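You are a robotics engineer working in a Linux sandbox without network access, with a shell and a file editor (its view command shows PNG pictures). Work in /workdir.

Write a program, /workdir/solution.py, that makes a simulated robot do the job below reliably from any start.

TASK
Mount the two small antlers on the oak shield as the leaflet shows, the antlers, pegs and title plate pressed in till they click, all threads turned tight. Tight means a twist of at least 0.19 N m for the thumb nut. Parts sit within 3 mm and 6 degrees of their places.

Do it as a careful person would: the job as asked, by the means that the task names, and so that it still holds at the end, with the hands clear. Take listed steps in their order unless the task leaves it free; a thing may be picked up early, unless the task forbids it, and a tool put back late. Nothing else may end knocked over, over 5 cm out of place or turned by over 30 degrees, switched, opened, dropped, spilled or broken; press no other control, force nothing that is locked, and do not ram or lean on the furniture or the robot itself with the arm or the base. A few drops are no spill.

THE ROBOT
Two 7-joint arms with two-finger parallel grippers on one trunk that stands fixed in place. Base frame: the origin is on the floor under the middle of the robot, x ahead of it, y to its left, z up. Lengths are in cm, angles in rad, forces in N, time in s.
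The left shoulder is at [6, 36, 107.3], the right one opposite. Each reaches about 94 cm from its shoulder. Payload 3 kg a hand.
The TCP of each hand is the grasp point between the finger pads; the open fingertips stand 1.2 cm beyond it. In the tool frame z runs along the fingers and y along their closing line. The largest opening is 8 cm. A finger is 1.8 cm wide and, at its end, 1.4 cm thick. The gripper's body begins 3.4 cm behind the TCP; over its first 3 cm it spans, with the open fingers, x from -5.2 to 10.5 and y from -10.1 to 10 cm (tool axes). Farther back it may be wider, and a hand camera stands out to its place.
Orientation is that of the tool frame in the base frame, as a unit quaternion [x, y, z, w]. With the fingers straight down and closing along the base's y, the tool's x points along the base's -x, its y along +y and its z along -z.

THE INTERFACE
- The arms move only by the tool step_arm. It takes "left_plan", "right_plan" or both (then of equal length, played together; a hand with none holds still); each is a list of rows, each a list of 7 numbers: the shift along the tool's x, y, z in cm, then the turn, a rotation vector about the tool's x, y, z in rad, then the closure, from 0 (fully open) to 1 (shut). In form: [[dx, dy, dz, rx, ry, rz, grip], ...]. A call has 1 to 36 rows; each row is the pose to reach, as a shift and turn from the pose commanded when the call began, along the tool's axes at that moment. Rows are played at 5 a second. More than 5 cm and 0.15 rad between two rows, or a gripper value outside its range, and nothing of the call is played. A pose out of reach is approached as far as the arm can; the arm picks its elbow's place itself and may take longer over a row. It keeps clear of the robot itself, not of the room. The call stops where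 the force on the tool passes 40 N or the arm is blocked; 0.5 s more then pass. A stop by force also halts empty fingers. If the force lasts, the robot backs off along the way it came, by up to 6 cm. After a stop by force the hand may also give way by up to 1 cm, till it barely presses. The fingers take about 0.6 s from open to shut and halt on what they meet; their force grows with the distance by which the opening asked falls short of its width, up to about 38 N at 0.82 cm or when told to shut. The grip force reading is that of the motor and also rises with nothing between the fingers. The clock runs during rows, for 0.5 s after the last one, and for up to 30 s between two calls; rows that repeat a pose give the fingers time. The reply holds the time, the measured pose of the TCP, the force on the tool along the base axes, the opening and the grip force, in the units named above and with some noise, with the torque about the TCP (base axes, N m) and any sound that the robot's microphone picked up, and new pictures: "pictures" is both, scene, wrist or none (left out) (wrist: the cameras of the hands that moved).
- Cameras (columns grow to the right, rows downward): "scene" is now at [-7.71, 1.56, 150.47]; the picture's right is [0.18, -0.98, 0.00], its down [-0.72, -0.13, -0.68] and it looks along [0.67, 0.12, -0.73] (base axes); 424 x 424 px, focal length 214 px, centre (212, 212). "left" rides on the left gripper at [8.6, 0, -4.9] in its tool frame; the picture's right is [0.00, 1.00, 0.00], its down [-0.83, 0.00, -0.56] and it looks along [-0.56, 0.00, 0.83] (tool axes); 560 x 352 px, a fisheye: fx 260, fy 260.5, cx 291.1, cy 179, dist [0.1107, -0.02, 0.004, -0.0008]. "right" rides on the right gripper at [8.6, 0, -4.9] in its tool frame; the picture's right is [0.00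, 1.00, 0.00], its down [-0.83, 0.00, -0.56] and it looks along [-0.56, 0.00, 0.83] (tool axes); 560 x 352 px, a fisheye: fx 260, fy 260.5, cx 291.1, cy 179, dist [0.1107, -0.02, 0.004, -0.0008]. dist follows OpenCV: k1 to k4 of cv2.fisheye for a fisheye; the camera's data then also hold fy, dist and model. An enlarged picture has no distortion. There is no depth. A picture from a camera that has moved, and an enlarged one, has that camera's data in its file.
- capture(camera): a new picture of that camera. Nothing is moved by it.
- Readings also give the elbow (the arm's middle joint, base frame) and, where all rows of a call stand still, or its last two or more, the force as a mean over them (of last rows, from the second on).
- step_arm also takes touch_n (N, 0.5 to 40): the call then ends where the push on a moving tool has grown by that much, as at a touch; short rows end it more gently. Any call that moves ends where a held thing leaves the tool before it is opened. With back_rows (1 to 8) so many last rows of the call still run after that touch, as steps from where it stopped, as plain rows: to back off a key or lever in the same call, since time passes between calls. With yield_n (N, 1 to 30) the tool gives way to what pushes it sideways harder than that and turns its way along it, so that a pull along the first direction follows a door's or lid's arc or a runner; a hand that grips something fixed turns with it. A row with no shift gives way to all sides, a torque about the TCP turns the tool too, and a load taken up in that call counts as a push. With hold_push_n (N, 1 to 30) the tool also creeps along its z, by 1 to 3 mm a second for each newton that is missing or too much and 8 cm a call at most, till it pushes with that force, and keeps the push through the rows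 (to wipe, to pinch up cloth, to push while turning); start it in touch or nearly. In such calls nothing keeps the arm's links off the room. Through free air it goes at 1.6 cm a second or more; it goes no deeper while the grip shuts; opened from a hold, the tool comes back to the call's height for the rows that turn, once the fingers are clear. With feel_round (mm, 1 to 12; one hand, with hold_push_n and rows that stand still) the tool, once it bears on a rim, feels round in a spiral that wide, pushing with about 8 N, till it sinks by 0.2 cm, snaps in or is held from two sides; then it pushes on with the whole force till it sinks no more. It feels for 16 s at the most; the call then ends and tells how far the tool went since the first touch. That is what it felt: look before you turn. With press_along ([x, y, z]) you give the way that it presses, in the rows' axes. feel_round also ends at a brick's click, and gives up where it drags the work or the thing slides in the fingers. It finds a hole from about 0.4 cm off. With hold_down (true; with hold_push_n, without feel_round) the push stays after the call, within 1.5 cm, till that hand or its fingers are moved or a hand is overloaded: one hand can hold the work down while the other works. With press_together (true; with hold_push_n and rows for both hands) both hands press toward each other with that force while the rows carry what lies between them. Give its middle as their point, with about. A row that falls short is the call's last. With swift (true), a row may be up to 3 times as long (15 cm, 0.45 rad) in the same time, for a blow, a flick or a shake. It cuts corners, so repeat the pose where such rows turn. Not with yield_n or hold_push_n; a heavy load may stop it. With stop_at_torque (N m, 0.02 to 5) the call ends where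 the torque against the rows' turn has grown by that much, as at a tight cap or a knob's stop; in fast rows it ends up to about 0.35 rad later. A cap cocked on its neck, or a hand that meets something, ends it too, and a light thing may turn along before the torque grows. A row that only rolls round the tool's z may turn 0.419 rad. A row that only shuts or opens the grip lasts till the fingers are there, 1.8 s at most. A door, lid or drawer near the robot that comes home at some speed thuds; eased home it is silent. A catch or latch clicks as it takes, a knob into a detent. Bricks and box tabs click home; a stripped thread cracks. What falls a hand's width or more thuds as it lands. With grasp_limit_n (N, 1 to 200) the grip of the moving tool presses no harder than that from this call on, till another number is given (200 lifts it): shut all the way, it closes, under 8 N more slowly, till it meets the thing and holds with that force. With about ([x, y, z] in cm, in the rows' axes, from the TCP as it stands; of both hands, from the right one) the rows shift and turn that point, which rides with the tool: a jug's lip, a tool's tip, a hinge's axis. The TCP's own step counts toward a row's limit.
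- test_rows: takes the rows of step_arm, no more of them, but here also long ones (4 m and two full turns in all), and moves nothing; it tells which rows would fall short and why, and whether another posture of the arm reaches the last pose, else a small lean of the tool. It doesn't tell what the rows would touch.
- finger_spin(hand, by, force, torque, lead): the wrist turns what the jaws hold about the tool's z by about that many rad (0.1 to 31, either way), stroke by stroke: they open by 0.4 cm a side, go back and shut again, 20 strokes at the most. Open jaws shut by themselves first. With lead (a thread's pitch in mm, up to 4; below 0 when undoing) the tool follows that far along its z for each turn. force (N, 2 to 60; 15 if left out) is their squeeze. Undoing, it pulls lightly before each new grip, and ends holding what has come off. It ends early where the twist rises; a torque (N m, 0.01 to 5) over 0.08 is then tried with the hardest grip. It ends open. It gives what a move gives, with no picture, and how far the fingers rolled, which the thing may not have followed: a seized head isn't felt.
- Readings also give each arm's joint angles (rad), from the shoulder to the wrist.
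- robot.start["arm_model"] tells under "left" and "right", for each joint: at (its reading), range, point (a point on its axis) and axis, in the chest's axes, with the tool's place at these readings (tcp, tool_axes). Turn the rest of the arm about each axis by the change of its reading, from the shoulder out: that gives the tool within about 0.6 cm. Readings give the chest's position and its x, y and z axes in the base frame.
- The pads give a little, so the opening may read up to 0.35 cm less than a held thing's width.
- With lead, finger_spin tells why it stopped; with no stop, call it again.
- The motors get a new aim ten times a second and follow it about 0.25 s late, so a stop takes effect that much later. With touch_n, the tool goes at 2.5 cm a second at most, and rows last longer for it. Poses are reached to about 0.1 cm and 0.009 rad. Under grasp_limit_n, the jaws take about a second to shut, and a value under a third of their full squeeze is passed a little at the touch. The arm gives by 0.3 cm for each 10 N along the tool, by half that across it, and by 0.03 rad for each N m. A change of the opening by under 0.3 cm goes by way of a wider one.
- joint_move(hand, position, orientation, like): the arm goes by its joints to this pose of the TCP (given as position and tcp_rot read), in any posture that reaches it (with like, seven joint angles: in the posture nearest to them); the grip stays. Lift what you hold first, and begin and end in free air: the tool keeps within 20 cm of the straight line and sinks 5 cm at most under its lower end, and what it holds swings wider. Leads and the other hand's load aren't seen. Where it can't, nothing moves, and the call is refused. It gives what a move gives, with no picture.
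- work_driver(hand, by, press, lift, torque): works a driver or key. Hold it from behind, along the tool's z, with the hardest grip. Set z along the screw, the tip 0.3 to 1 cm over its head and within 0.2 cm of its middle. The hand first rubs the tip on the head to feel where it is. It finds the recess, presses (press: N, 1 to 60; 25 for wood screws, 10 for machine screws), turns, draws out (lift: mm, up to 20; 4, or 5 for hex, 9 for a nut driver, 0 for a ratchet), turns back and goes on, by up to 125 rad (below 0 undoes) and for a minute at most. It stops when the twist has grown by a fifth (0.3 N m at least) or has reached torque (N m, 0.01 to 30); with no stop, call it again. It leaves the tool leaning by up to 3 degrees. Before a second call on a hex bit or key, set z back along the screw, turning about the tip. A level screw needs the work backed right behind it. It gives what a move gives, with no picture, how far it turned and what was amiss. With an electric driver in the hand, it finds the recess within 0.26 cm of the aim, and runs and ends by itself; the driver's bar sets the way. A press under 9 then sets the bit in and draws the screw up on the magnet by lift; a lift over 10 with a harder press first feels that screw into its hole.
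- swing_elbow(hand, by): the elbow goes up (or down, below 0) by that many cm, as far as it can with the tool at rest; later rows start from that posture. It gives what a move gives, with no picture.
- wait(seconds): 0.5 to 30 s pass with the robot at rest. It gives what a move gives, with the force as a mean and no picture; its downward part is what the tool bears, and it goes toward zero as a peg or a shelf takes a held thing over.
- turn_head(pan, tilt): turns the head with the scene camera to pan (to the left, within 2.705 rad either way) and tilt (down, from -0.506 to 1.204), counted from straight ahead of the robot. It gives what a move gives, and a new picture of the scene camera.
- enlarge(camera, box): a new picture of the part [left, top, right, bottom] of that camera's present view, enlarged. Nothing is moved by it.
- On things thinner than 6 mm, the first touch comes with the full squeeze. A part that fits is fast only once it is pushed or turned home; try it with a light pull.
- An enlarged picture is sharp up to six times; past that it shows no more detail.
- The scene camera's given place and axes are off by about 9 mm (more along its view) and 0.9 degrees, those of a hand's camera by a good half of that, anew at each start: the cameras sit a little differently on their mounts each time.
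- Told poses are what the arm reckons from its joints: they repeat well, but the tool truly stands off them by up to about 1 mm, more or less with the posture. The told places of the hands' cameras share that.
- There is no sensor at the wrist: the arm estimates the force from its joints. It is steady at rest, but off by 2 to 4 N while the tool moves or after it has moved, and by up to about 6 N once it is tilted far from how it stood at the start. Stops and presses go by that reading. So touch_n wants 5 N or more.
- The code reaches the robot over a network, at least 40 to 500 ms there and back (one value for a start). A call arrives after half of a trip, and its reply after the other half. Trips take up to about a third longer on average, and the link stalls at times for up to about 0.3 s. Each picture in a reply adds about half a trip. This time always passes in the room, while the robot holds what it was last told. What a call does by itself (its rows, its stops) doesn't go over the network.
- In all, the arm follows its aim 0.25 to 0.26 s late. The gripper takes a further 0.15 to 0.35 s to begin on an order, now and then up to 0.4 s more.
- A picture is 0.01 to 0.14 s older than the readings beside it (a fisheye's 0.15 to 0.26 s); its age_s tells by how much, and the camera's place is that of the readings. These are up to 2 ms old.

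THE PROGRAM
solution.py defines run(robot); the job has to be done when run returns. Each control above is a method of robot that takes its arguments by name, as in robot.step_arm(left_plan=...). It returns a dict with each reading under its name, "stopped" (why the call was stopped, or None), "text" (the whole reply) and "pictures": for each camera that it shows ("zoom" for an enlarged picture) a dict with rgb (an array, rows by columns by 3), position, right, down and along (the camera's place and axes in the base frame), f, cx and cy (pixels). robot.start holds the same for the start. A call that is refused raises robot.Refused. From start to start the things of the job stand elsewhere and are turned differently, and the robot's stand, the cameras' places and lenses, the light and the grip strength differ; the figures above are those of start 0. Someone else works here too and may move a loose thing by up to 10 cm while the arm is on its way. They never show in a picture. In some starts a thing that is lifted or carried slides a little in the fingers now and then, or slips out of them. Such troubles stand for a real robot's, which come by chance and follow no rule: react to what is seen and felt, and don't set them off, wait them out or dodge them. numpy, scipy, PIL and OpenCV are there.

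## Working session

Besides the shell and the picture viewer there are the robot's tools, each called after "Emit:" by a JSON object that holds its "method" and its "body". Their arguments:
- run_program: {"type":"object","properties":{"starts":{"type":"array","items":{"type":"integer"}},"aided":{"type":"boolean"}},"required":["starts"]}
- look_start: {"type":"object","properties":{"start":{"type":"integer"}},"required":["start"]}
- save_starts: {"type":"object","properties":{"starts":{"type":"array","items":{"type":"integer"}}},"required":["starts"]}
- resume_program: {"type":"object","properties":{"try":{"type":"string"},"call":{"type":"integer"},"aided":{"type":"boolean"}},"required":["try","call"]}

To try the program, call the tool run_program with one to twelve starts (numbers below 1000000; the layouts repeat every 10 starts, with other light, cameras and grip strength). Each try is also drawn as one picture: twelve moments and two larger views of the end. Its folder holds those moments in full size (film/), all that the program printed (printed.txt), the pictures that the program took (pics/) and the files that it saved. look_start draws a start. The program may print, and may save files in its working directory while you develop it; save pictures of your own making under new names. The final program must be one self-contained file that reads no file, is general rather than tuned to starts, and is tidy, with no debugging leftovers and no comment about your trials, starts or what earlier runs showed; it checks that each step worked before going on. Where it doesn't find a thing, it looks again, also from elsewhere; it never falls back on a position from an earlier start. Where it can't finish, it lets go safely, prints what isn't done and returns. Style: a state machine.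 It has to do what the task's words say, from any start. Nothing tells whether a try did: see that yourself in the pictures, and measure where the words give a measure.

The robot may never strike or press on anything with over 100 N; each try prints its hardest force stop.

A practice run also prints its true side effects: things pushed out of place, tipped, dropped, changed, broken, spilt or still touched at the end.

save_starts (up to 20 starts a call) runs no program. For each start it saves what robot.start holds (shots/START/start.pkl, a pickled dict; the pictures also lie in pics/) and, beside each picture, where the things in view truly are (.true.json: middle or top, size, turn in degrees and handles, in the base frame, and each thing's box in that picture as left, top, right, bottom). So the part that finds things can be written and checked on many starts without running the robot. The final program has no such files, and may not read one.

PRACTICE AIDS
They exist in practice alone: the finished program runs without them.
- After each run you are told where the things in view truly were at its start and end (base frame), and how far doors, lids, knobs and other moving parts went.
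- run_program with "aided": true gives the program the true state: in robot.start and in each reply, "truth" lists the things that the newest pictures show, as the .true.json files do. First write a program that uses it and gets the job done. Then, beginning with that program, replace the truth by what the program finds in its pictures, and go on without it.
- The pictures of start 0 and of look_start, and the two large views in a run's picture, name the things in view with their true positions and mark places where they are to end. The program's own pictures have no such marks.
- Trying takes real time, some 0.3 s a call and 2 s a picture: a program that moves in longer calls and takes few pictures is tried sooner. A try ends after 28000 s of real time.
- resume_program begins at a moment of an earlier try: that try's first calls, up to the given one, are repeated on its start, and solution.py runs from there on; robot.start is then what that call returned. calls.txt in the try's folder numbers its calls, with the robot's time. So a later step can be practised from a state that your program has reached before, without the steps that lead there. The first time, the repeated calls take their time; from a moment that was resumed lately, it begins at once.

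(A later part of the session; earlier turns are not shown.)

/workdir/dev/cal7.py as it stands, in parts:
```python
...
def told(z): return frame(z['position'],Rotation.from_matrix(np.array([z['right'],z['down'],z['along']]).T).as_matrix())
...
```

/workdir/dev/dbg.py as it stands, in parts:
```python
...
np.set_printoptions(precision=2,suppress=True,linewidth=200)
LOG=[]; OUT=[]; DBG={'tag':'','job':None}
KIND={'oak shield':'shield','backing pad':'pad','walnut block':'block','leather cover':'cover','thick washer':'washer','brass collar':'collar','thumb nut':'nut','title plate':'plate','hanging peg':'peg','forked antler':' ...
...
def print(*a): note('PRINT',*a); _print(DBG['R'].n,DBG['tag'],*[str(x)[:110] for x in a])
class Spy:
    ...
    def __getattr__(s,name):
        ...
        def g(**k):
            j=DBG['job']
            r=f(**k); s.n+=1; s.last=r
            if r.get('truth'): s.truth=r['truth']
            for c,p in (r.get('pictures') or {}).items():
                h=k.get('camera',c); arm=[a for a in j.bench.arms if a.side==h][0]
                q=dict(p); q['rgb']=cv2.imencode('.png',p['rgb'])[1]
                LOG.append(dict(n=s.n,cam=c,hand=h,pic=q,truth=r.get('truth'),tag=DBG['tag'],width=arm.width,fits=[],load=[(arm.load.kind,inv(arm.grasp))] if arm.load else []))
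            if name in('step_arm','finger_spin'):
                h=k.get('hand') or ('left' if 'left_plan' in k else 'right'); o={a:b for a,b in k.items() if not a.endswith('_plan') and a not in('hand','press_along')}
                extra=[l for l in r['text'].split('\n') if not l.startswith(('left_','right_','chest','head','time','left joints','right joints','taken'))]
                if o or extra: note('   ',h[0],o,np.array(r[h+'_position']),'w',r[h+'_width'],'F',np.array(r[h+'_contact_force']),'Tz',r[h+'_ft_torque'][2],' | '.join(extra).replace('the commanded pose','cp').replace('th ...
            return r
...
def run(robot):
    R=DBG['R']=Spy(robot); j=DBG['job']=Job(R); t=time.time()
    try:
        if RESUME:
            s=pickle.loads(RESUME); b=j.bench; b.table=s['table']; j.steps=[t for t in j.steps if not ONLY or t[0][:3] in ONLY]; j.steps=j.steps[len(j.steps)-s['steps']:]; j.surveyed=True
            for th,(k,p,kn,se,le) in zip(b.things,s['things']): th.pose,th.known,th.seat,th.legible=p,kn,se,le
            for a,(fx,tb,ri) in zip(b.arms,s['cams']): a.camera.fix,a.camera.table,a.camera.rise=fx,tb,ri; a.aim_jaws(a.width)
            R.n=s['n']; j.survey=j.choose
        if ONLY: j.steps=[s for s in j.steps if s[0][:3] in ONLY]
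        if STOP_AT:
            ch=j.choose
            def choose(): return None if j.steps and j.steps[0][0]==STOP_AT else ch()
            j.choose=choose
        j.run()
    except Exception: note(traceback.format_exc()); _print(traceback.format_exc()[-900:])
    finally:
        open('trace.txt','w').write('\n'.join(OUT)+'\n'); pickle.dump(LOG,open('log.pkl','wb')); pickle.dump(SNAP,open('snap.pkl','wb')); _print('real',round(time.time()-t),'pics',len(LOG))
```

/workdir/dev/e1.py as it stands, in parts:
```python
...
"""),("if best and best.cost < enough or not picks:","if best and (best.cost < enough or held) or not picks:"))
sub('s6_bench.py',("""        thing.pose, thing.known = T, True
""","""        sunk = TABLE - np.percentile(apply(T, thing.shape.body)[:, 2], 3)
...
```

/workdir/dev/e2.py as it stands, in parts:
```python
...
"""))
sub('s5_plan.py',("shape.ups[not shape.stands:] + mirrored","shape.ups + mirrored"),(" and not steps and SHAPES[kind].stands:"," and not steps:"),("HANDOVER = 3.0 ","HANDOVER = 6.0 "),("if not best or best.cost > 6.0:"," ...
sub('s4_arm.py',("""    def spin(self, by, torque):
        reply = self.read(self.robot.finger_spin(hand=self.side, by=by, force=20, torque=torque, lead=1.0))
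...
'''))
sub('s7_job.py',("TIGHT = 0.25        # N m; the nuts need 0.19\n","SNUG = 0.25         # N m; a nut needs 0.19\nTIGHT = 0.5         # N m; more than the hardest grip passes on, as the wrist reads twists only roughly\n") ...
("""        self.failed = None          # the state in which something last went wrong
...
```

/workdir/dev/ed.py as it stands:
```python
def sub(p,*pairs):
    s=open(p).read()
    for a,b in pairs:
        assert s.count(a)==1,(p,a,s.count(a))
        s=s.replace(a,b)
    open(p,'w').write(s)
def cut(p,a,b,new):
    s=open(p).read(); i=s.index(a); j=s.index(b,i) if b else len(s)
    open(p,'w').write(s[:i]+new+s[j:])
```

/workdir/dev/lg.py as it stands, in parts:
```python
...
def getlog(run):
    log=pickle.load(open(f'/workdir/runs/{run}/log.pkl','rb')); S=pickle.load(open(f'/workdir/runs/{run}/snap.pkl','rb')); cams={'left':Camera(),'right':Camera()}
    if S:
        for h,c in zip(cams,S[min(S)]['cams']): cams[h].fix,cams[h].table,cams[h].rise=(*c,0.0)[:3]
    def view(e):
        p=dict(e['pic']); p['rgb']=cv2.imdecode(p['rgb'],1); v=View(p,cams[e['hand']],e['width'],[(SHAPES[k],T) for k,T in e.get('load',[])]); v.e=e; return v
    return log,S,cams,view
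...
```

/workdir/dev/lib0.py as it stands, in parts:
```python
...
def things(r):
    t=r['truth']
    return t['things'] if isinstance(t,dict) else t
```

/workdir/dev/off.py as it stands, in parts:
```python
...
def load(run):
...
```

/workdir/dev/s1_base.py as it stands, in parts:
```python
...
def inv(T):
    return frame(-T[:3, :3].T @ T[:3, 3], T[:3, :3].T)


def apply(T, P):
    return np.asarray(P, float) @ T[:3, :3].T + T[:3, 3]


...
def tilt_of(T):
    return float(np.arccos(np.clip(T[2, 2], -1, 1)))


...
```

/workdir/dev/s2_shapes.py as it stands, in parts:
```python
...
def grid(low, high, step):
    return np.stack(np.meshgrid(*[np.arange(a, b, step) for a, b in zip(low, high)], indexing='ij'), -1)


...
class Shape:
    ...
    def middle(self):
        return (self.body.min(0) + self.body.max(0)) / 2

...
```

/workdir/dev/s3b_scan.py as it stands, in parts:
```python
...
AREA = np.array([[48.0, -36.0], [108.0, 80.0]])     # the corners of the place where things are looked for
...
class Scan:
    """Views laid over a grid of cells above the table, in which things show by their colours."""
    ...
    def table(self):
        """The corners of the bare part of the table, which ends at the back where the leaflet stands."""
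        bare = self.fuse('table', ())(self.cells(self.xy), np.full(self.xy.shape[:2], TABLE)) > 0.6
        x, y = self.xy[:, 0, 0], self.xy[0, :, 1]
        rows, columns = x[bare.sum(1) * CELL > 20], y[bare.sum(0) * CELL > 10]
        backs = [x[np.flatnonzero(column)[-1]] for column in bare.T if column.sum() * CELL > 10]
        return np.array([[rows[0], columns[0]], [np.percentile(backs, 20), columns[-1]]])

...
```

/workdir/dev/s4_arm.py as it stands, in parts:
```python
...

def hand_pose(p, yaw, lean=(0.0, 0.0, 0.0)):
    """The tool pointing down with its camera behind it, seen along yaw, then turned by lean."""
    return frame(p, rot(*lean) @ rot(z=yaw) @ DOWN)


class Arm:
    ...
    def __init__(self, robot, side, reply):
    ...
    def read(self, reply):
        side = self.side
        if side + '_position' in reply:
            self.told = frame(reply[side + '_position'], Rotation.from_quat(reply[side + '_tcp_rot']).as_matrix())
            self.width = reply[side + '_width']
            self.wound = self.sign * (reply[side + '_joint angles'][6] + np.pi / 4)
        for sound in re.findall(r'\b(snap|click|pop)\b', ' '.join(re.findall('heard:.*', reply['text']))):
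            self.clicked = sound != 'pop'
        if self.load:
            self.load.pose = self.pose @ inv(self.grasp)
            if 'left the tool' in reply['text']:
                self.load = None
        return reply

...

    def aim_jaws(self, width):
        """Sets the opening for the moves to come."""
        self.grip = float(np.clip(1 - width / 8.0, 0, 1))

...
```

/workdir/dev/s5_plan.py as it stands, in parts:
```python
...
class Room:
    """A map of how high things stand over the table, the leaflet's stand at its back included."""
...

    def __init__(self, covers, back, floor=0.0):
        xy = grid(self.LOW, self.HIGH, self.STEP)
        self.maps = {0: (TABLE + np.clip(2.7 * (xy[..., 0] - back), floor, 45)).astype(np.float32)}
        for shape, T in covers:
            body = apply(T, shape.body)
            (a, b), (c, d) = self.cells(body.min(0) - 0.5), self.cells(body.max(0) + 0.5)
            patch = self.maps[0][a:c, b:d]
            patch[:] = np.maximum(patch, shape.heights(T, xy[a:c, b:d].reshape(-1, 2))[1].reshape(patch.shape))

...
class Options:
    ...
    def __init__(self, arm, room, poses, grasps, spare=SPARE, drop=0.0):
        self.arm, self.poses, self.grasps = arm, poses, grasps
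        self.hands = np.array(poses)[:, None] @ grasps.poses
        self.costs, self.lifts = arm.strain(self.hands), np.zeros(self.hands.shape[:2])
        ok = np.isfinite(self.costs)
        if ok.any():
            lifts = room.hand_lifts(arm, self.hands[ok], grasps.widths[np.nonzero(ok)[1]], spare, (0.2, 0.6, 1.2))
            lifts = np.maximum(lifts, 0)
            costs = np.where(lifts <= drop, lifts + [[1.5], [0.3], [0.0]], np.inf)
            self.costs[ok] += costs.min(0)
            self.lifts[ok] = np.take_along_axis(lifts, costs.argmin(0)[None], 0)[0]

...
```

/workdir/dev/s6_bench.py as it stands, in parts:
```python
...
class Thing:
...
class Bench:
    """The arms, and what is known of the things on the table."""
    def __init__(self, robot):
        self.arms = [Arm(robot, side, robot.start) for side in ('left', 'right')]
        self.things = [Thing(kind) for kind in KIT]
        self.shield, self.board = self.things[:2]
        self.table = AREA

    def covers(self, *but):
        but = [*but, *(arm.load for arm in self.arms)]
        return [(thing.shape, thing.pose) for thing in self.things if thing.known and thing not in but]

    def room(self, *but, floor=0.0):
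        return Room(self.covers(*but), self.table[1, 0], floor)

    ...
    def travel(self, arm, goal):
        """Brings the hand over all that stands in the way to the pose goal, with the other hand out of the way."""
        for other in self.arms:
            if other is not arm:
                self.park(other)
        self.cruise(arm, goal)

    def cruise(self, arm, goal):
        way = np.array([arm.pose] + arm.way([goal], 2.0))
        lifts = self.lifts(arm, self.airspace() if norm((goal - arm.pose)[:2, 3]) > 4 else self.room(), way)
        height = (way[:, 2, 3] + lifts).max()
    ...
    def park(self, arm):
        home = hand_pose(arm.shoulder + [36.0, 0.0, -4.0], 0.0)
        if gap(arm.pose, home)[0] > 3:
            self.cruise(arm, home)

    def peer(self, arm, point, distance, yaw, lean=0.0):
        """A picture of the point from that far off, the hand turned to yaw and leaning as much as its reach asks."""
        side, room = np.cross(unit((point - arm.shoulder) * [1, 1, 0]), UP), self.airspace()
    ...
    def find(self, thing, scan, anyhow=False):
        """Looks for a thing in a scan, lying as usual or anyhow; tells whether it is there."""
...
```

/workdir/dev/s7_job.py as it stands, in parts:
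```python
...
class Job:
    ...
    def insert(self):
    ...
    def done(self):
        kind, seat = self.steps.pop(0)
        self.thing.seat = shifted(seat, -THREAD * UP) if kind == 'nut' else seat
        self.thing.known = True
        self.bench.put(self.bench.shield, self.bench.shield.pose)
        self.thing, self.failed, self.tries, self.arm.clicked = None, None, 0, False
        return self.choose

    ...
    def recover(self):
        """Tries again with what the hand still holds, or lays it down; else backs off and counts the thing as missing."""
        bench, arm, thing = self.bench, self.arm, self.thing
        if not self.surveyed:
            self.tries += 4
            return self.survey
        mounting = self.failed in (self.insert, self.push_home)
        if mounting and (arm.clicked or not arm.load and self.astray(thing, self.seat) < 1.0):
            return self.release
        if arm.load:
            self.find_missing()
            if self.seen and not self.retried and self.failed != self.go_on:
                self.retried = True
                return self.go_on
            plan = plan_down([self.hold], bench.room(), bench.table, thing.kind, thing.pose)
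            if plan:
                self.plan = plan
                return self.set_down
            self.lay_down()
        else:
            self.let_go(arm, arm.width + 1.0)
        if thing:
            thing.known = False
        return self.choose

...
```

```bash
cd /workdir/dev; sed -n '239,249p;288,300p' ../runs/029_start45/trace.txt | cut -c1-230; python3 lg.py 029_start45 257 262 3 1; cp ../pics/a.png ../pics/b.png; python3 lg.py 029_start45 312 317 3 1; cat lg.py | head -30
```

```text
 256    plan right 4.7 w 7.2 at [ 64.21 -27.14  74.02] G [ 0.   -0.6   2.31] [-0.    0.57 -0.82]  spot None 0.2 s
 256 == plate.pick tries 0 t None
 259       fit plate m1.00 s1.00 d [ 0.06  0.05 -0.  ] [ 0.  -0.   0.1] err [-0.03  0.    0.07] tilt 0.0/0
 260     r {'touch_n': 8} [ 64.56 -24.48  79.32] w 8.01 F [-2.1 -0.2  1.9] Tz 0.16 
 261       fit plate m1.00 s1.00 d [ 0.   -0.   -0.02] [-0.1 -0.  -0.2] err [-0.03 -0.    0.05] tilt 0.1/0
 262     r {'touch_n': 8} [ 64.33 -26.13  77.02] w 8.01 F [-1.5 -0.4  2.3] Tz 0.11 stopped in row 9 (right hand): TOUCH
 263     r {'touch_n': 8} [ 64.41 -26.08  76.98] w 8.01 F [-0.8 -0.4  2. ] Tz 0.11 stopped in row 3 (right hand): TOUCH
 264     r {'touch_n': 8} [ 64.38 -26.09  76.99] w 8.01 F [-1.4 -0.6  1.3] Tz 0.13 stopped in row 3 (right hand): TOUCH
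 264 PRINT pick: the hand is held up
 264 == plate.recover tries 1 t 554.8
 265     r {'grasp_limit_n': 200.0} [ 64.4  -26.08  77.01] w 8.01 F [-1.5 -0.6  1.3] Tz 0.21 
 311    plan left 0.3 w 2.35 at [78.13  0.23 74.02] G [-0.02  0.    5.1 ] [ 0.17  0.   -0.98]  spot None 1.3 s
 311 == peg.pick tries 0 t None
 313     l {} [76.6   2.33 87.91] w 3.48 F [-0.3  1.4  0.1] Tz 0.04 left hand out of reach, approached as far as the arm can: row 2 (row 2: joint 1 at its end (1 is at the shoulder); short by 1.2 cm and 0.087 rad)
 314     l {} [76.64  2.41 87.89] w 3.48 F [-0.5  1.5  0.3] Tz 0.11 left hand out of reach, approached as far as the arm can: row 1 (row 1: joint 1 at its end (1 is at the shoulder); short by 1.0 cm and 0.087 rad)
 315     l {} [76.62  2.38 87.89] w 3.48 F [-0.6  1.6  0.2] Tz 0.14 left hand out of reach, approached as far as the arm can: row 1 (row 1: joint 1 at its end (1 is at the shoulder); short by 1.1 cm and 0.087 rad)
 316       fit peg m0.87 s1.00 d [-0.06  0.07  0.  ] [-0.2  0.1 -0. ] err [-0.04  0.   -0.03] tilt 0.2/0
 316       fit three-point antler m0.94 s0.89 d [ 0.06  0.16 -0.03] [-0.1 -0.   0.8] 
 316       fit peg m0.84 s0.76 d [-0.02  0.02 -0.01] [ 0.1 -0.1 -0. ] err [-0.05 -0.07 -0.04] tilt 0.3/0
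 317     l {'touch_n': 8} [76.68  2.52 87.47] w 3.48 F [-0.2  1.2  0.6] Tz 0.19 left hand out of reach, approached as far as the arm can: row 2 (row 2: joint 1 at its end (1 is at the shoulder); short by 0.6 cm and 0.017 rad)
 318     l {'touch_n': 8} [76.76  2.48 87.36] w 3.48 F [-0.9  2.   1.4] Tz 0.2 left hand out of reach, approached as far as the arm can: row 1 (row 1: joint 1 at its end (1 is at the shoulder); short by 0.3 cm and 0.0 rad)
 319     l {'touch_n': 8} [76.76  2.48 87.22] w 3.48 F [-0.7  1.7  1.4] Tz 0.11 left hand out of reach, approached as far as the arm can: row 1 (row 1: joint 1 at its end (1 is at the shoulder); short by 0.3 cm and 0.0 rad)
 319 PRINT pick: the hand is held up
 319 == peg.recover tries 1 t 657.6
"""load a debug log"""
from off import *
def getlog(run):
    log=pickle.load(open(f'/workdir/runs/{run}/log.pkl','rb')); S=pickle.load(open(f'/workdir/runs/{run}/snap.pkl','rb')); cams={'left':Camera(),'right':Camera()}
    if S:
        for h,c in zip(cams,S[min(S)]['cams']): cams[h].fix,cams[h].table,cams[h].rise=(*c,0.0)[:3]
    def view(e):
        p=dict(e['pic']); p['rgb']=cv2.imdecode(p['rgb'],1); v=View(p,cams[e['hand']],e['width'],[(SHAPES[k],T) for k,T in e.get('load',[])]); v.e=e; return v
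    return log,S,cams,view
if __name__=='__main__':
    log,S,cams,view=getlog(sys.argv[1]); a,b=int(sys.argv[2]),int(sys.argv[3]); cols=int(sys.argv[4]) if len(sys.argv)>4 else 3; z=float(sys.argv[5]) if len(sys.argv)>5 else 1
    ims=[]
    for e in log:
        if a<=e['n']<=b:
            v=view(e); last={}
            for f in e['fits']:
                if f[0] not in last or f[3]>last[f[0]][3] : last[f[0]]=f
            im=draw(v,[(SHAPES[k],f[2]) for k,f in last.items()],zoom=z)
            cv2.putText(im,f"{e['n']} {e['tag']}",(4,16),0,.55,(255,255,0),1); ims.append(im)
    while len(ims)%cols: ims.append(0*ims[0])
    cv2.imwrite('/workdir/pics/a.png',np.vstack([np.hstack(ims[i:i+cols]) for i in range(0,len(ims),cols)])[...,::-1])
```

View /workdir/pics/b.png

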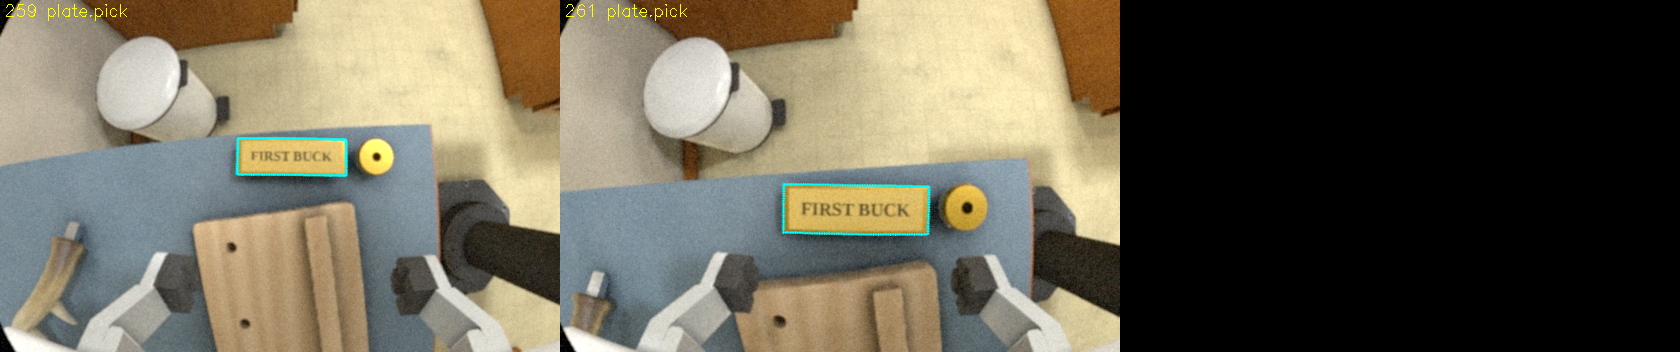

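```bash
cd /workdir; python3 -c "
import pickle
s=pickle.load(open('shots/5/start.pkl','rb'))
for h in ('left','right'):
    m=s['arm_model'][h]
    print(h, m.keys() if isinstance(m,dict) else type(m)); print(m)
"; grep -c "out of reach" runs/02[5-9]*/trace.txt; grep -h "out of reach" runs/02[3-9]*/trace.txt | grep -o "row [0-9]*: [^;]*;" | sed 's/row [0-9]*: //' | sort | uniq -c; sed -n 278,289p runs/029_start45/trace.txt | cut -c1-250; tail -n +300 runs/029_start45/calls.txt | head -20 | cut -c1-200
```

```text
left dict_keys(['at', 'range', 'point', 'axis', 'slides', 'tcp', 'tool_axes'])
{'at': [0.12531, -0.1665, 0.09687, 2.48797, 0.02199, 0.81804, 0.20647], 'range': [[-2.86234, 2.86234], [-1.72788, 1.72788], [-2.86234, 2.86234], [0.10472, 3.03687], [-2.86234, 2.86234], [-0.57596, 3.12414], [-3.64774, 2.07694]], 'point': [[6.0, 36.0, 0.0], [6.0, 36.0, 0.0], [0.8, 36.65, 31.16], [8.74, 34.85, 32.52], [41.68, 27.78, 12.34], [41.68, 27.78, 12.34], [50.31, 25.98, 1.65]], 'axis': [[0.0, 0.0, -1.0], [0.125, 0.9922, 0.0], [0.1644, -0.0207, -0.9862], [0.2191, 0.9756, 0.016], [-0.7153, 0.1494, 0.6826], [0.2045, 0.9789, 0.0], [-0.0014, 0.0003, 1.0]], 'slides': [False, False, False, False, False, False, False], 'tcp': [50.32, 25.98, -8.35], 'tool_axes': [[-1.0, -0.0006, -0.0014], [-0.0006, 1.0, -0.0003], [0.0014, -0.0003, -1.0]]}
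right dict_keys(['at', 'range', 'point', 'axis', 'slides', 'tcp', 'tool_axes'])
{'at': [0.26843, -0.00698, 0.10594, 2.22704, 0.00087, 0.92136, 0.37437], 'range': [[-2.86234, 2.86234], [-1.72788, 1.72788], [-2.86234, 2.86234], [0.10472, 3.03687], [-2.86234, 2.86234], [-0.57596, 3.12414], [-3.64774, 2.07694]], 'point': [[6.0, -36.0, 0.0], [6.0, -36.0, 0.0], [5.79, -36.06, 31.6], [13.47, -33.04, 31.66], [46.58, -20.04, 15.01], [46.58, -20.04, 15.01], [54.78, -16.83, 4.31]], 'axis': [[0.0, 0.0, 1.0], [-0.2652, 0.9642, 0.0], [-0.0067, -0.0018, 1.0], [-0.3657, 0.9307, -0.0007], [0.7415, 0.2909, -0.6046], [-0.3653, 0.9309, -0.0001], [0.0002, 0.0, -1.0]], 'slides': [False, False, False, False, False, False, False], 'tcp': [54.78, -16.83, -5.69], 'tool_axes': [[-1.0, 0.0005, -0.0002], [0.0005, 1.0, 0.0], [0.0002, 0.0, -1.0]]}
runs/025_start21/trace.txt:0
runs/025_start24/trace.txt:0
runs/025_start26/trace.txt:0
runs/026_start22/trace.txt:0
runs/026_start23/trace.txt:0
runs/026_start27/trace.txt:0
runs/026_start28/trace.txt:0
runs/027_start30/trace.txt:0
runs/027_start31/trace.txt:46
runs/027_start32/trace.txt:0
runs/027_start33/trace.txt:60
runs/027_start34/trace.txt:0
runs/029_start40/trace.txt:0
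runs/029_start42/trace.txt:0
runs/029_start43/trace.txt:0
runs/029_start45/trace.txt:27
runs/029_start46/trace.txt:6
runs/029_start49/trace.txt:0
     18 joint 1 at its end (1 is at the shoulder);
     46 joint 1, 2 at its end (1 is at the shoulder);
     15 joint 1, 7 at its end (1 is at the shoulder);
     60 joint 5, 7 at its end (1 is at the shoulder);
 288     l {'touch_n': 8} [57.15 22.21 82.59] w 3.48 F [ 0.5  2.1 -0.4] Tz 0.07 
 289       fit peg m0.85 s1.00 d [-0.   -0.04 -0.  ] [ 0.  0. -0.] err [-0.07 -0.01  0.01] tilt 0.2/0
 290     l {'touch_n': 8} [57.16 22.2  79.18] w 3.48 F [ 0.9  1.7 -0.5] Tz 0.17 
 291       fit peg m0.91 s1.00 d [-0.02 -0.04 -0.  ] [-0.2 -0.1 -0. ] err [-0.08 -0.05  0.01] tilt 0.1/0
 292     l {'grasp_limit_n': 200} [57.15 22.18 79.18] w 2.21 F [ 0.9  1.7 -0.8] Tz 0.23 
 294     l {'grasp_limit_n': 200.0} [67.46 23.14 86.64] w 3.72 F [0.3 2.2 0.3] Tz 0.05 
 308     l {} [65.05 28.89 84.27] w 8.01 F [-0.5  1.7 -0.1] Tz 0.17 left hand out of reach, approached as far as the arm can: row 12 (row 12: joint 1, 7 at its end (1 is at the shoulder); short by 0.3 cm and 0.157 rad)
 309     l {} [64.93 28.91 84.3 ] w 8.01 F [-0.9  1.5 -0.4] Tz 0.14 left hand out of reach, approached as far as the arm can: row 1 (row 1: joint 1, 7 at its end (1 is at the shoulder); short by 0.3 cm and 0.07 rad)
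 310     l {} [64.97 29.05 84.42] w 8.01 F [-0.8  1.4 -0.4] Tz 0.1 left hand out of reach, approached as far as the arm can: row 1 (row 1: joint 1, 7 at its end (1 is at the shoulder); short by 0.3 cm and 0.07 rad)
 311 == peg.choose tries 0 t None
 311    plan left 0.3 w 2.35 at [78.13  0.23 74.02] G [-0.02  0.    5.1 ] [ 0.17  0.   -0.98]  spot None 1.3 s
 311 == peg.pick tries 0 t None
300 623.3 s step_arm
301 623.5 s capture
302 628.3 s step_arm
303 630.4 s step_arm
304 630.6 s capture
305 635.0 s step_arm
306 635.2 s capture
307 640.0 s step_arm
308 643.1 s step_arm
309 644.0 s step_arm
310 644.9 s step_arm
311 645.1 s capture
312 651.3 s step_arm
313 652.5 s step_arm
314 653.4 s step_arm
315 654.3 s step_arm
316 654.5 s capture
317 655.8 s step_arm
318 656.7 s step_arm
319 657.6 s step_arm
```

```bash
cd /workdir/dev; cat > /tmp/e.py <<'EOF'
import sys; sys.path.insert(0,'/workdir/dev')
from ed import *
sub('s4_arm.py',("""            self.wound = self.sign * (reply[side + '_joint angles'][6] + np.pi / 4)
""","""            joints = reply[side + '_joint angles']
            self.wound = self.sign * (joints[6] + np.pi / 4)
            self.twisted = max(abs(joints[0]), abs(joints[2]), abs(joints[4])) > 2.0
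"""),
('''    def aim_jaws(self, width):''','''    def untwist(self):
        """Takes up its usual posture again, in free air."""
        self.read(self.robot.joint_move(hand=self.side, position=self.told[:3, 3].tolist(), like=POSTURE,
                                        orientation=Rotation.from_matrix(self.told[:3, :3]).as_quat().tolist()))

    def aim_jaws(self, width):'''),
('''def hand_pose(p, yaw''','''POSTURE = [0.0, -0.3, 0.0, 2.5, 0.0, 0.8, 0.0]      # the joints of an arm that waits with its elbow up


def hand_pose(p, yaw'''))
sub('s6_bench.py',('''                self.park(other)
        self.cruise(arm, goal)
''','''                self.park(other)
        self.cruise(arm, goal)
        if arm.twisted:
            self.park(arm)
            self.cruise(arm, goal)
'''),('''            self.cruise(arm, home)
''','''            self.cruise(arm, home)
        if arm.twisted:
            arm.untwist()
'''),
('''        self.table = AREA
''','''        self.table = AREA
        self.shunned = []           # hand poses in which something went wrong with the present part
'''),
("return Room(self.covers(*but), self.table[1, 0], floor)","return Room(self.covers(*but), self.table[1, 0], floor, self.shunned)"))
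sub('s5_plan.py',("def __init__(self, covers, back, floor=0.0):\n        xy = grid(self.LOW, self.HIGH, self.STEP)\n","def __init__(self, covers, back, floor=0.0, shunned=()):\n        xy, self.shunned = grid(self.LOW, self.HIGH, self.STEP), shunned\n"),
('''        ok = np.isfinite(self.costs)
        if ok.any():''','''        for T in room.shunned:
            S = inv(T) @ self.hands
            self.costs += 2.0 * (norm(S[..., :3, 3], axis=-1) < 3) * (np.minimum(abs(S[..., 1, 1]), S[..., 2, 2]) > 0.9)
        ok = np.isfinite(self.costs)
        if ok.any():'''))
sub('s7_job.py',('''            return self.survey
        mounting =''','''            return self.survey
        bench.shunned.append(arm.pose)
        mounting ='''),
('''        self.thing.known = True
        self.bench.put''','''        self.thing.known, self.bench.shunned = True, []
        self.bench.put'''))
sub('dbg.py',("            if name in('step_arm','finger_spin'):\n","            if name in('step_arm','finger_spin','joint_move'):\n                hh=k.get('hand') or ('left' if 'left_plan' in k else 'right'); JL.append(f\"{s.n} {DBG['tag']} {name} {hh[0]} {np.array(r[hh+'_joint angles'])} {np.array(r[hh+'_position'])}\")\n"),
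("LOG=[]; OUT=[];","LOG=[]; OUT=[]; JL=[];"),("        open('trace.txt','w')","        open('joints.txt','w').write('\\n'.join(JL)+'\\n'); open('trace.txt','w')"))
EOF
python3 /tmp/e.py; grep -n "out of reach" ../runs/027_start31/trace.txt | cut -c1-110 | sed -n '1p;10p;20p;46p'; grep -n "out of reach" ../runs/029_start46/trace.txt | cut -c1-210 | sed -n '1p;6p'; cat > t23.py <<'EOF'
from lg import *
for run in sorted(glob.glob('/workdir/runs/029_*')):
    D=pickle.load(open(run+'/drops.pkl','rb'))
    for i,d in enumerate(D):
        t=d['true']; print(run[-2:],i,d['kind'][:6],'last',d['last'][:3,3].round(0),'true',t and (np.round(t['centre'],1),t['yaw'],t['tilt']),d['n'])
EOF
python3 t23.py | cut -c1-120
```

```text
824: 587     r {} [69.75 11.48 87.15] w 2.23 F [-0.5  1.   0. ] Tz -0.1 right hand out of reach, approached as
839: 599     r {} [69.74 11.51 87.17] w 2.23 F [-1.8  0.7  0.3] Tz -0.2 right hand out of reach, approached as
855: 612     r {} [69.74 11.51 87.17] w 2.23 F [-1.3  0.8 -0.1] Tz -0.28 right hand out of reach, approached a
999: 708     r {'touch_n': 5} [59.64  6.27 79.55] w 2.27 F [ 1.2  1.3 -1. ] Tz 0.01 right hand out of reach, a
279: 372     l {} [67.29  8.11 85.58] w 7.96 F [-0.3 -0.1  0.3] Tz -0.22 left hand out of reach, approached as far as the arm can: row 10 (row 10: joint 1, 7 at its end (1 is at the shoulder); short by 0.3 cm a
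295: 402     l {} [88.22 41.15 91.14] w 7.96 F [ 0.5  0.2 -1.8] Tz -0.06 left hand out of reach, approached as far as the arm can: row 1 (row 1: joint 1, 7 at its end (1 is at the shoulder); short by 0.4 cm and
40 0 cover last [66. 32. 83.] true (array([67.9, 39.6, 75.9]), -61.0, 13) (102, 109, 117)
40 1 washer last [64. 21. 83.] true (array([64.5,  4.9, 76.5]), 177.0, 0) (133, 139, 147)
40 2 washer last [65. 30. 83.] true (array([64.6, 24.5, 80.2]), -180.0, 0) (157, 163, 171)
40 3 nut last [67. 22. 83.] true (array([71.9, 25.3, 76.8]), 62.0, 0) (182, 188, 196)
40 4 nut last [71. 28. 83.] true (array([77.4, 26.7, 76.8]), 139.0, 180) (209, 216, 224)
40 5 collar last [65. 24. 82.] true (array([64.6, 17.4, 77.6]), -166.0, 56) (236, 242, 250)
40 6 collar last [65. 26. 83.] true (array([64.7, 20.2, 79.2]), -169.0, 0) (263, 269, 277)
40 7 peg last [64. 14. 81.] true (array([58.3, 10.2, 76.9]), -14.0, 0) (300, 306, 314)
40 8 peg last [77. 19. 81.] true (array([81.3, 14.9, 75.1]), 20.0, 86) (325, 331, 339)
40 9 peg last [78. 12. 82.] true (array([78.6, 10.3, 75.1]), -15.0, 86) (349, 355, 363)
40 10 forked last [79. 47. 85.] true (array([83.7, 43.1, 77.2]), 73.0, 92) (375, 382, 390)
40 11 three- last [78. -7. 83.] true (array([84.9, -0.6, 77. ]), 153.0, 157) (402, 409, 417)
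42 0 cover last [74. 39. 82.] true (array([73.2, 45.5, 75.1]), -95.0, 7) (92, 99, 107)
42 1 washer last [70. 18. 83.] true (array([67.8, 15.2, 76.2]), -174.0, 0) (118, 124, 132)
42 2 washer last [69.  8. 82.] true (array([65.9,  3.8, 75.8]), -175.0, 0) (143, 150, 158)
42 3 nut last [66. 29. 82.] true (array([62. , 28.9, 76.8]), -28.0, 0) (172, 178, 186)
42 4 nut last [61.  9. 83.] true (array([56.3,  6.2, 74.8]), -26.0, 0) (197, 203, 211)
42 5 collar last [70.  8. 82.] true (array([69.3,  4.9, 75.9]), -166.0, 0) (222, 228, 236)
42 6 collar last [76. 20. 82.] true (array([73.7, 15.5, 76.6]), -169.0, 9) (248, 254, 262)
42 7 plate last [69. -1. 82.] true (array([74. , -1.3, 74.8]), -60.0, 180) (274, 281, 289)
42 8 peg last [68. 24. 81.] true (array([64.2, 23.4, 77.1]), -159.0, 86) (301, 307, 315)
42 9 peg last [65. 12. 81.] true (array([56.8,  8.9, 75.1]), -69.0, 86) (326, 332, 340)
42 10 peg last [87. 11. 82.] true (array([90.2,  9.5, 76.9]), 150.0, 0) (352, 359, 367)
42 11 forked last [77. 29. 85.] true (array([82.2, 46.6, 77. ]), 156.0, 157) (380, 386, 394)
42 12 three- last [ 79. -10.  83.] true (array([88.3, -5.3, 77. ]), 109.0, 157) (405, 414, 422)
43 0 cover last [73. 43. 83.] true (array([71.8, 47. , 76. ]), -85.0, 2) (92, 99, 107)
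43 1 washer last [77. 35. 83.] true (array([71.8, 31.6, 76.2]), 43.0, 180) (120, 127, 135)
43 2 washer last [77. 23. 83.] true (array([73.3, 19.5, 76.2]), 163.0, 0) (146, 153, 161)
43 3 nut last [68. 17. 83.] true (array([66.1, 13. , 74.8]), 144.0, 0) (172, 178, 186)
43 4 nut last [77. 23. 83.] true (array([76.6, 18.9, 76.8]), -82.0, 0) (200, 206, 214)
43 5 collar last [70. 10. 83.] true (array([68. ,  5.2, 75.9]), -166.0, 0) (225, 231, 239)
43 6 collar last [75. 22. 82.] true (array([72.9, 16.9, 75.5]), -155.0, 48) (251, 257, 265)
43 7 plate last [88. 24. 84.] true (array([97.8, 31.8, 74.7]), -87.0, 49) (276, 282, 290)
43 8 peg last [63. 31. 81.] true (array([60.4, 28.3, 78.9]), 124.0, 0) (302, 308, 316)
43 9 peg last [67. 23. 81.] true (array([67.2, 17.2, 75.1]), 47.0, 86) (327, 333, 341)
43 10 peg last [63. 24. 82.] true (array([63.2, 20.3, 76.9]), -101.0, 0) (352, 358, 366)
43 11 forked last [78. 34. 84.] true (array([84.6, 48.6, 77.2]), 159.0, 92) (379, 385, 393)
43 12 three- last [80. -9. 83.] true (array([90.6, -2.7, 77. ]), 128.0, 157) (407, 416, 424)
45 0 cover last [79. 20. 83.] true (array([75.4, 25.7, 76.5]), -111.0, 7) (100, 107, 115)
45 1 washer last [67.  5. 82.] true (array([63.3,  1.1, 75.8]), -177.0, 0) (126, 132, 140)
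45 2 washer last [74.  5. 82.] true (array([69.3,  0.2, 75.8]), -170.0, 0) (151, 157, 165)
45 3 nut last [77. -1. 83.] true (array([76.2, -4.6, 74.8]), 104.0, 0) (187, 194, 202)
45 4 collar last [77. 14. 83.] true (array([75.3, 10.8, 76.6]), -154.0, 9) (215, 221, 229)
45 5 collar last [78. 10. 83.] true (array([75.5,  5.3, 75.6]), -173.0, 59) (242, 248, 256)
45 6 peg last [67. 23. 82.] true (array([64.6, 28.9, 75.1]), 86.0, 86) (295, 301, 311)
45 7 peg last [70. 13. 81.] true (array([67.7,  8.7, 77.1]), 39.0, 85) (350, 357, 367)
45 8 forked last [82. 31. 85.] true (array([90. , 35.4, 77.5]), 138.0, 100) (381, 387, 397)
45 9 three- last [ 82. -17.  86.] true (array([ 87.2, -15.4,  74.9]), -11.0, 50) (409, 416, 424)
46 0 cover last [76. 30. 83.] true (array([74. , 35.9, 75.7]), -96.0, 11) (102, 109, 117)
46 1 washer last [70. 14. 83.] true (array([67.7, 10.3, 74.2]), -178.0, 0) (128, 134, 142)
46 2 washer last [75. 11. 82.] true (array([71.9,  7.5, 74.2]), -179.0, 0) (153, 159, 167)
46 3 nut last [78. 17. 83.] true (array([75.9,  8.7, 74.8]), 146.0, 180) (177, 183, 191)
46 4 nut last [89. 24. 83.] true (array([91.8, 13.3, 74.8]), -128.0, 180) (203, 210, 218)
46 5 collar last [75. 16. 83.] true (array([72.4, 11.1, 76.3]), -161.0, 0) (230, 236, 244)
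46 6 collar last [70. -1. 83.] true (array([68.1, -5.1, 75.9]), -171.0, 0) (255, 261, 269)
46 7 plate last [70. -4. 82.] true (array([73.4, -8.8, 74.8]), -80.0, 180) (280, 287, 295)
46 8 peg last [63.  9. 81.] true (array([56.7,  9.3, 75.1]), -38.0, 86) (306, 312, 320)
46 9 peg last [65.  4. 82.] true (array([66.7, -1.4, 76.7]), 76.0, 86) (332, 338, 346)
46 10 peg last [67. 16. 81.] true (array([66.9,  8.9, 75.2]), 150.0, 91) (358, 365, 375)
46 11 forked last [80. 29. 84.] true (array([90.5, 44.8, 77. ]), 113.0, 157) (387, 393, 403)
46 12 three- last [ 80. -12.  83.] true (array([ 87.4, -10.6,  74.9]), -9.0, 50) (414, 421, 429)
49 0 cover last [75. 21. 83.] true (array([71.1, 28.9, 77.7]), -103.0, 38) (94, 101, 109)
49 1 washer last [74. 15. 82.] true (array([72.6, 11.5, 76.5]), 154.0, 165) (120, 126, 134)
49 2 washer last [70. 15. 82.] true (array([66.9, 11.1, 74.2]), -29.0, 0) (145, 151, 159)
49 3 nut last [73. 16. 83.] true (array([70.1, 16.6, 76.8]), -99.0, 0) (172, 178, 186)
49 4 nut last [75. -9. 81.] true (array([ 75.5, -12.2,  74.8]), -163.0, 180) (197, 204, 212)
49 5 collar last [73. 16. 82.] true (array([71.2, 12.2, 76.8]), -175.0, 18) (227, 233, 241)
49 6 collar last [69.  5. 82.] true (array([68.5,  1.6, 75.9]), -160.0, 0) (255, 261, 269)
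49 7 plate last [79. 19. 83.] true (array([74.8,  7.6, 76.1]), 146.0, 160) (280, 286, 294)
49 8 peg last [72. 14. 83.] true (array([68.9, 15. , 77.2]), -92.0, 81) (305, 311, 319)
49 9 peg last [85. 27. 83.] true (array([80.8, 29.1, 77.1]), -48.0, 86) (331, 337, 345)
49 10 forked last [84. 48. 85.] true (array([95.5, 46.8, 77. ]), 39.0, 157) (374, 381, 389)
49 11 three- last [68.  3. 84.] true (array([71.1,  7.8, 77.9]), 13.0, 25) (402, 409, 417)
```

```bash
cd /workdir/dev; cat > ds.py <<'EOF'
"""dataset of drops"""
from lg import *
import time
RUNS=sorted(r.split('/')[-1] for r in glob.glob('/workdir/runs/0*') if os.path.exists(r+'/drops.pkl'))
GT=pickle.load(open('/workdir/dev/gt.pkl','rb')) if os.path.exists('/workdir/dev/gt.pkl') else {}
def cases(runs=None,kinds=None,only=None):
    for run in RUNS:
        if runs and not any(run.endswith(r) for r in runs): continue
        D=pickle.load(open(f'/workdir/runs/{run}/drops.pkl','rb')); log,S,cams,view=getlog(run)
        st=pickle.load(open(f'/workdir/shots/{int(run[-1])}/start.pkl','rb'))
        class R: start=st
        for i,d in enumerate(D):
            if not d['true'] or kinds and not any(d['kind'].startswith(k) for k in kinds) or only and i not in only: continue
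            b=Bench(R); s=d['snap']; b.table=s['table']; b.things=[]
            for k,p,kn,se,le in s['things']:
                t=Thing(k); t.pose,t.known,t.seat=p,kn,se; b.things.append(t)
            b.shield,b.board=b.things[:2]; th=b.things[d['index']]; th.pose=d['last']; th.known=False
            for j in range(i):
                if (run,j) in GT:
                    t=Thing(D[j]['kind']); t.pose,t.known=GT[run,j],True; b.things.append(t)
            n0,n1,n2=d['n']
            far=[view(e) for e in log if n0<e['n']<=n1]; near=[view(e) for e in log if n1<e['n']<=n2]
            yield run,i,d,b,th,far,near
def err(d,shape,T):
    c=apply(T,shape.middle); t=d['true']; tilt=np.degrees(tilt_of(T))
    e=abs(tilt-t['tilt'])
    if d['kind'] in('washer','collar','cover','pad'): e=min(e,abs(180-tilt-t['tilt']))
    return norm(c-t['centre']),e
def scan_of(b,th,views):
    point=np.clip(th.middle[:2],*(b.table+[[4],[-4]]))
    return Scan(views,np.clip(point+[[-24],[24]],*(b.table+[[-1],[1]])))
EOF
cat > t24.py <<'EOF'
from ds import *
for run,i,d,b,th,far,near in cases(sys.argv[1].split(',')):
    t=time.time(); ok=b.find(th,scan_of(b,th,far),True); t=time.time()-t
    e=err(d,th.shape,th.pose) if ok else (99,99)
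    print(run[-2:],i,d['kind'][:6],d['true']['tilt'],'found' if ok else 'NONE','err %.2f %.0f'%e,'%.0fs'%t,'' if e[0]<0.5 and e[1]<10 else '<<<<',flush=True)
EOF
export OMP_NUM_THREADS=1 OPENBLAS_NUM_THREADS=1; (python3 t24.py 40,42,43 > /tmp/a1.txt 2>&1 &) ; python3 t24.py 45,46,49 > /tmp/a2.txt 2>&1; sleep 20; paste /tmp/a1.txt /tmp/a2.txt | column -t -s$'\t'
```

```text
bash: column: command not found
```

```bash
cat /tmp/a1.txt /tmp/a2.txt | awk '{printf "%-52s%s", $0, (NR%2?"":"\n")}'
```

```text
40 0 cover 13 NONE err 99.00 99 2s <<<<             40 1 washer 0 found err 0.12 0 1s                   
40 2 washer 0 found err 0.10 0 1s                   40 3 nut 0 found err 0.10 0 1s                      
40 4 nut 180 found err 5.77 180 2s <<<<             40 5 collar 56 NONE err 99.00 99 1s <<<<            
40 6 collar 0 found err 0.11 0 1s                   40 7 peg 0 found err 0.07 0 1s                      
40 8 peg 86 found err 0.12 1 2s                     40 9 peg 86 found err 5.42 0 2s <<<<                
40 10 forked 92 found err 0.14 0 3s                 40 11 three- 157 found err 0.14 0 3s                
42 0 cover 7 found err 0.08 1 2s                    42 1 washer 0 found err 0.09 0 1s                   
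42 2 washer 0 found err 11.48 0 1s <<<<             42 3 nut 0 found err 22.03 0 2s <<<<                
42 4 nut 0 found err 23.39 0 1s <<<<                42 5 collar 0 found err 0.12 0 1s                   
42 6 collar 9 found err 11.59 9 1s <<<<             42 7 plate 180 found err 24.79 126 2s <<<<          
42 8 peg 86 found err 0.11 1 1s                     42 9 peg 86 found err 0.13 1 2s                     
42 10 peg 0 found err 0.09 0 1s                     42 11 forked 157 found err 0.13 1 3s                
42 12 three- 157 found err 0.31 1 3s                43 0 cover 2 found err 0.09 1 2s                    
43 1 washer 180 found err 0.05 0 1s                 43 2 washer 0 found err 12.20 0 1s <<<<             
43 3 nut 0 found err 24.29 0 1s <<<<                43 4 nut 0 found err 12.17 0 2s <<<<                
43 5 collar 0 found err 0.07 0 1s                   43 6 collar 48 found err 12.67 48 1s <<<<           
43 7 plate 49 found err 0.14 8 2s                   43 8 peg 0 found err 0.08 0 1s                      
43 9 peg 86 found err 13.55 86 2s <<<<              43 10 peg 0 found err 8.71 0 1s <<<<                
43 11 forked 92 found err 0.11 0 3s                 43 12 three- 157 found err 0.16 1 3s                
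45 0 cover 7 found err 0.07 1 2s                    45 1 washer 0 found err 0.14 0 1s                   
45 2 washer 0 found err 0.05 0 1s                   45 3 nut 0 found err 0.03 0 2s                      
45 4 collar 9 found err 0.07 2 1s                   45 5 collar 59 found err 5.57 53 1s <<<<            
45 6 peg 86 found err 0.08 1 2s                     45 7 peg 85 found err 13.41 85 1s <<<<              
45 8 forked 100 found err 0.19 1 3s                 45 9 three- 50 found err 0.21 3 3s                  
46 0 cover 11 found err 0.08 0 2s                   46 1 washer 0 found err 0.09 0 1s                   
46 2 washer 0 found err 0.05 0 1s                   46 3 nut 180 found err 0.08 0 2s                    
46 4 nut 180 found err 0.11 0 2s                    46 5 collar 0 found err 0.07 0 1s                   
46 6 collar 0 found err 0.13 0 1s                   46 7 plate 180 found err 0.34 131 2s <<<<           
46 8 peg 86 found err 0.06 1 2s                     46 9 peg 86 found err 14.68 1 2s <<<<               
46 10 peg 91 found err 10.17 6 2s <<<<              46 11 forked 157 found err 0.14 1 3s                
46 12 three- 50 found err 0.29 0 4s                 49 0 cover 38 found err 0.14 2 2s                   
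49 1 washer 165 found err 0.11 6 1s                 49 2 washer 0 found err 0.16 0 1s                   
49 3 nut 0 found err 0.08 4 1s                      49 4 nut 180 found err 27.14 90 1s <<<<             
49 5 collar 18 found err 0.16 3 1s                  49 6 collar 0 found err 0.08 0 1s                   
49 7 plate 160 found err 9.41 12 2s <<<<            49 8 peg 81 found err 25.06 12 2s <<<<              
49 9 peg 86 found err 0.11 1 2s                     49 10 forked 157 found err 0.07 1 3s                
49 11 three- 25 NONE err 99.00 99 3s <<<<           
```

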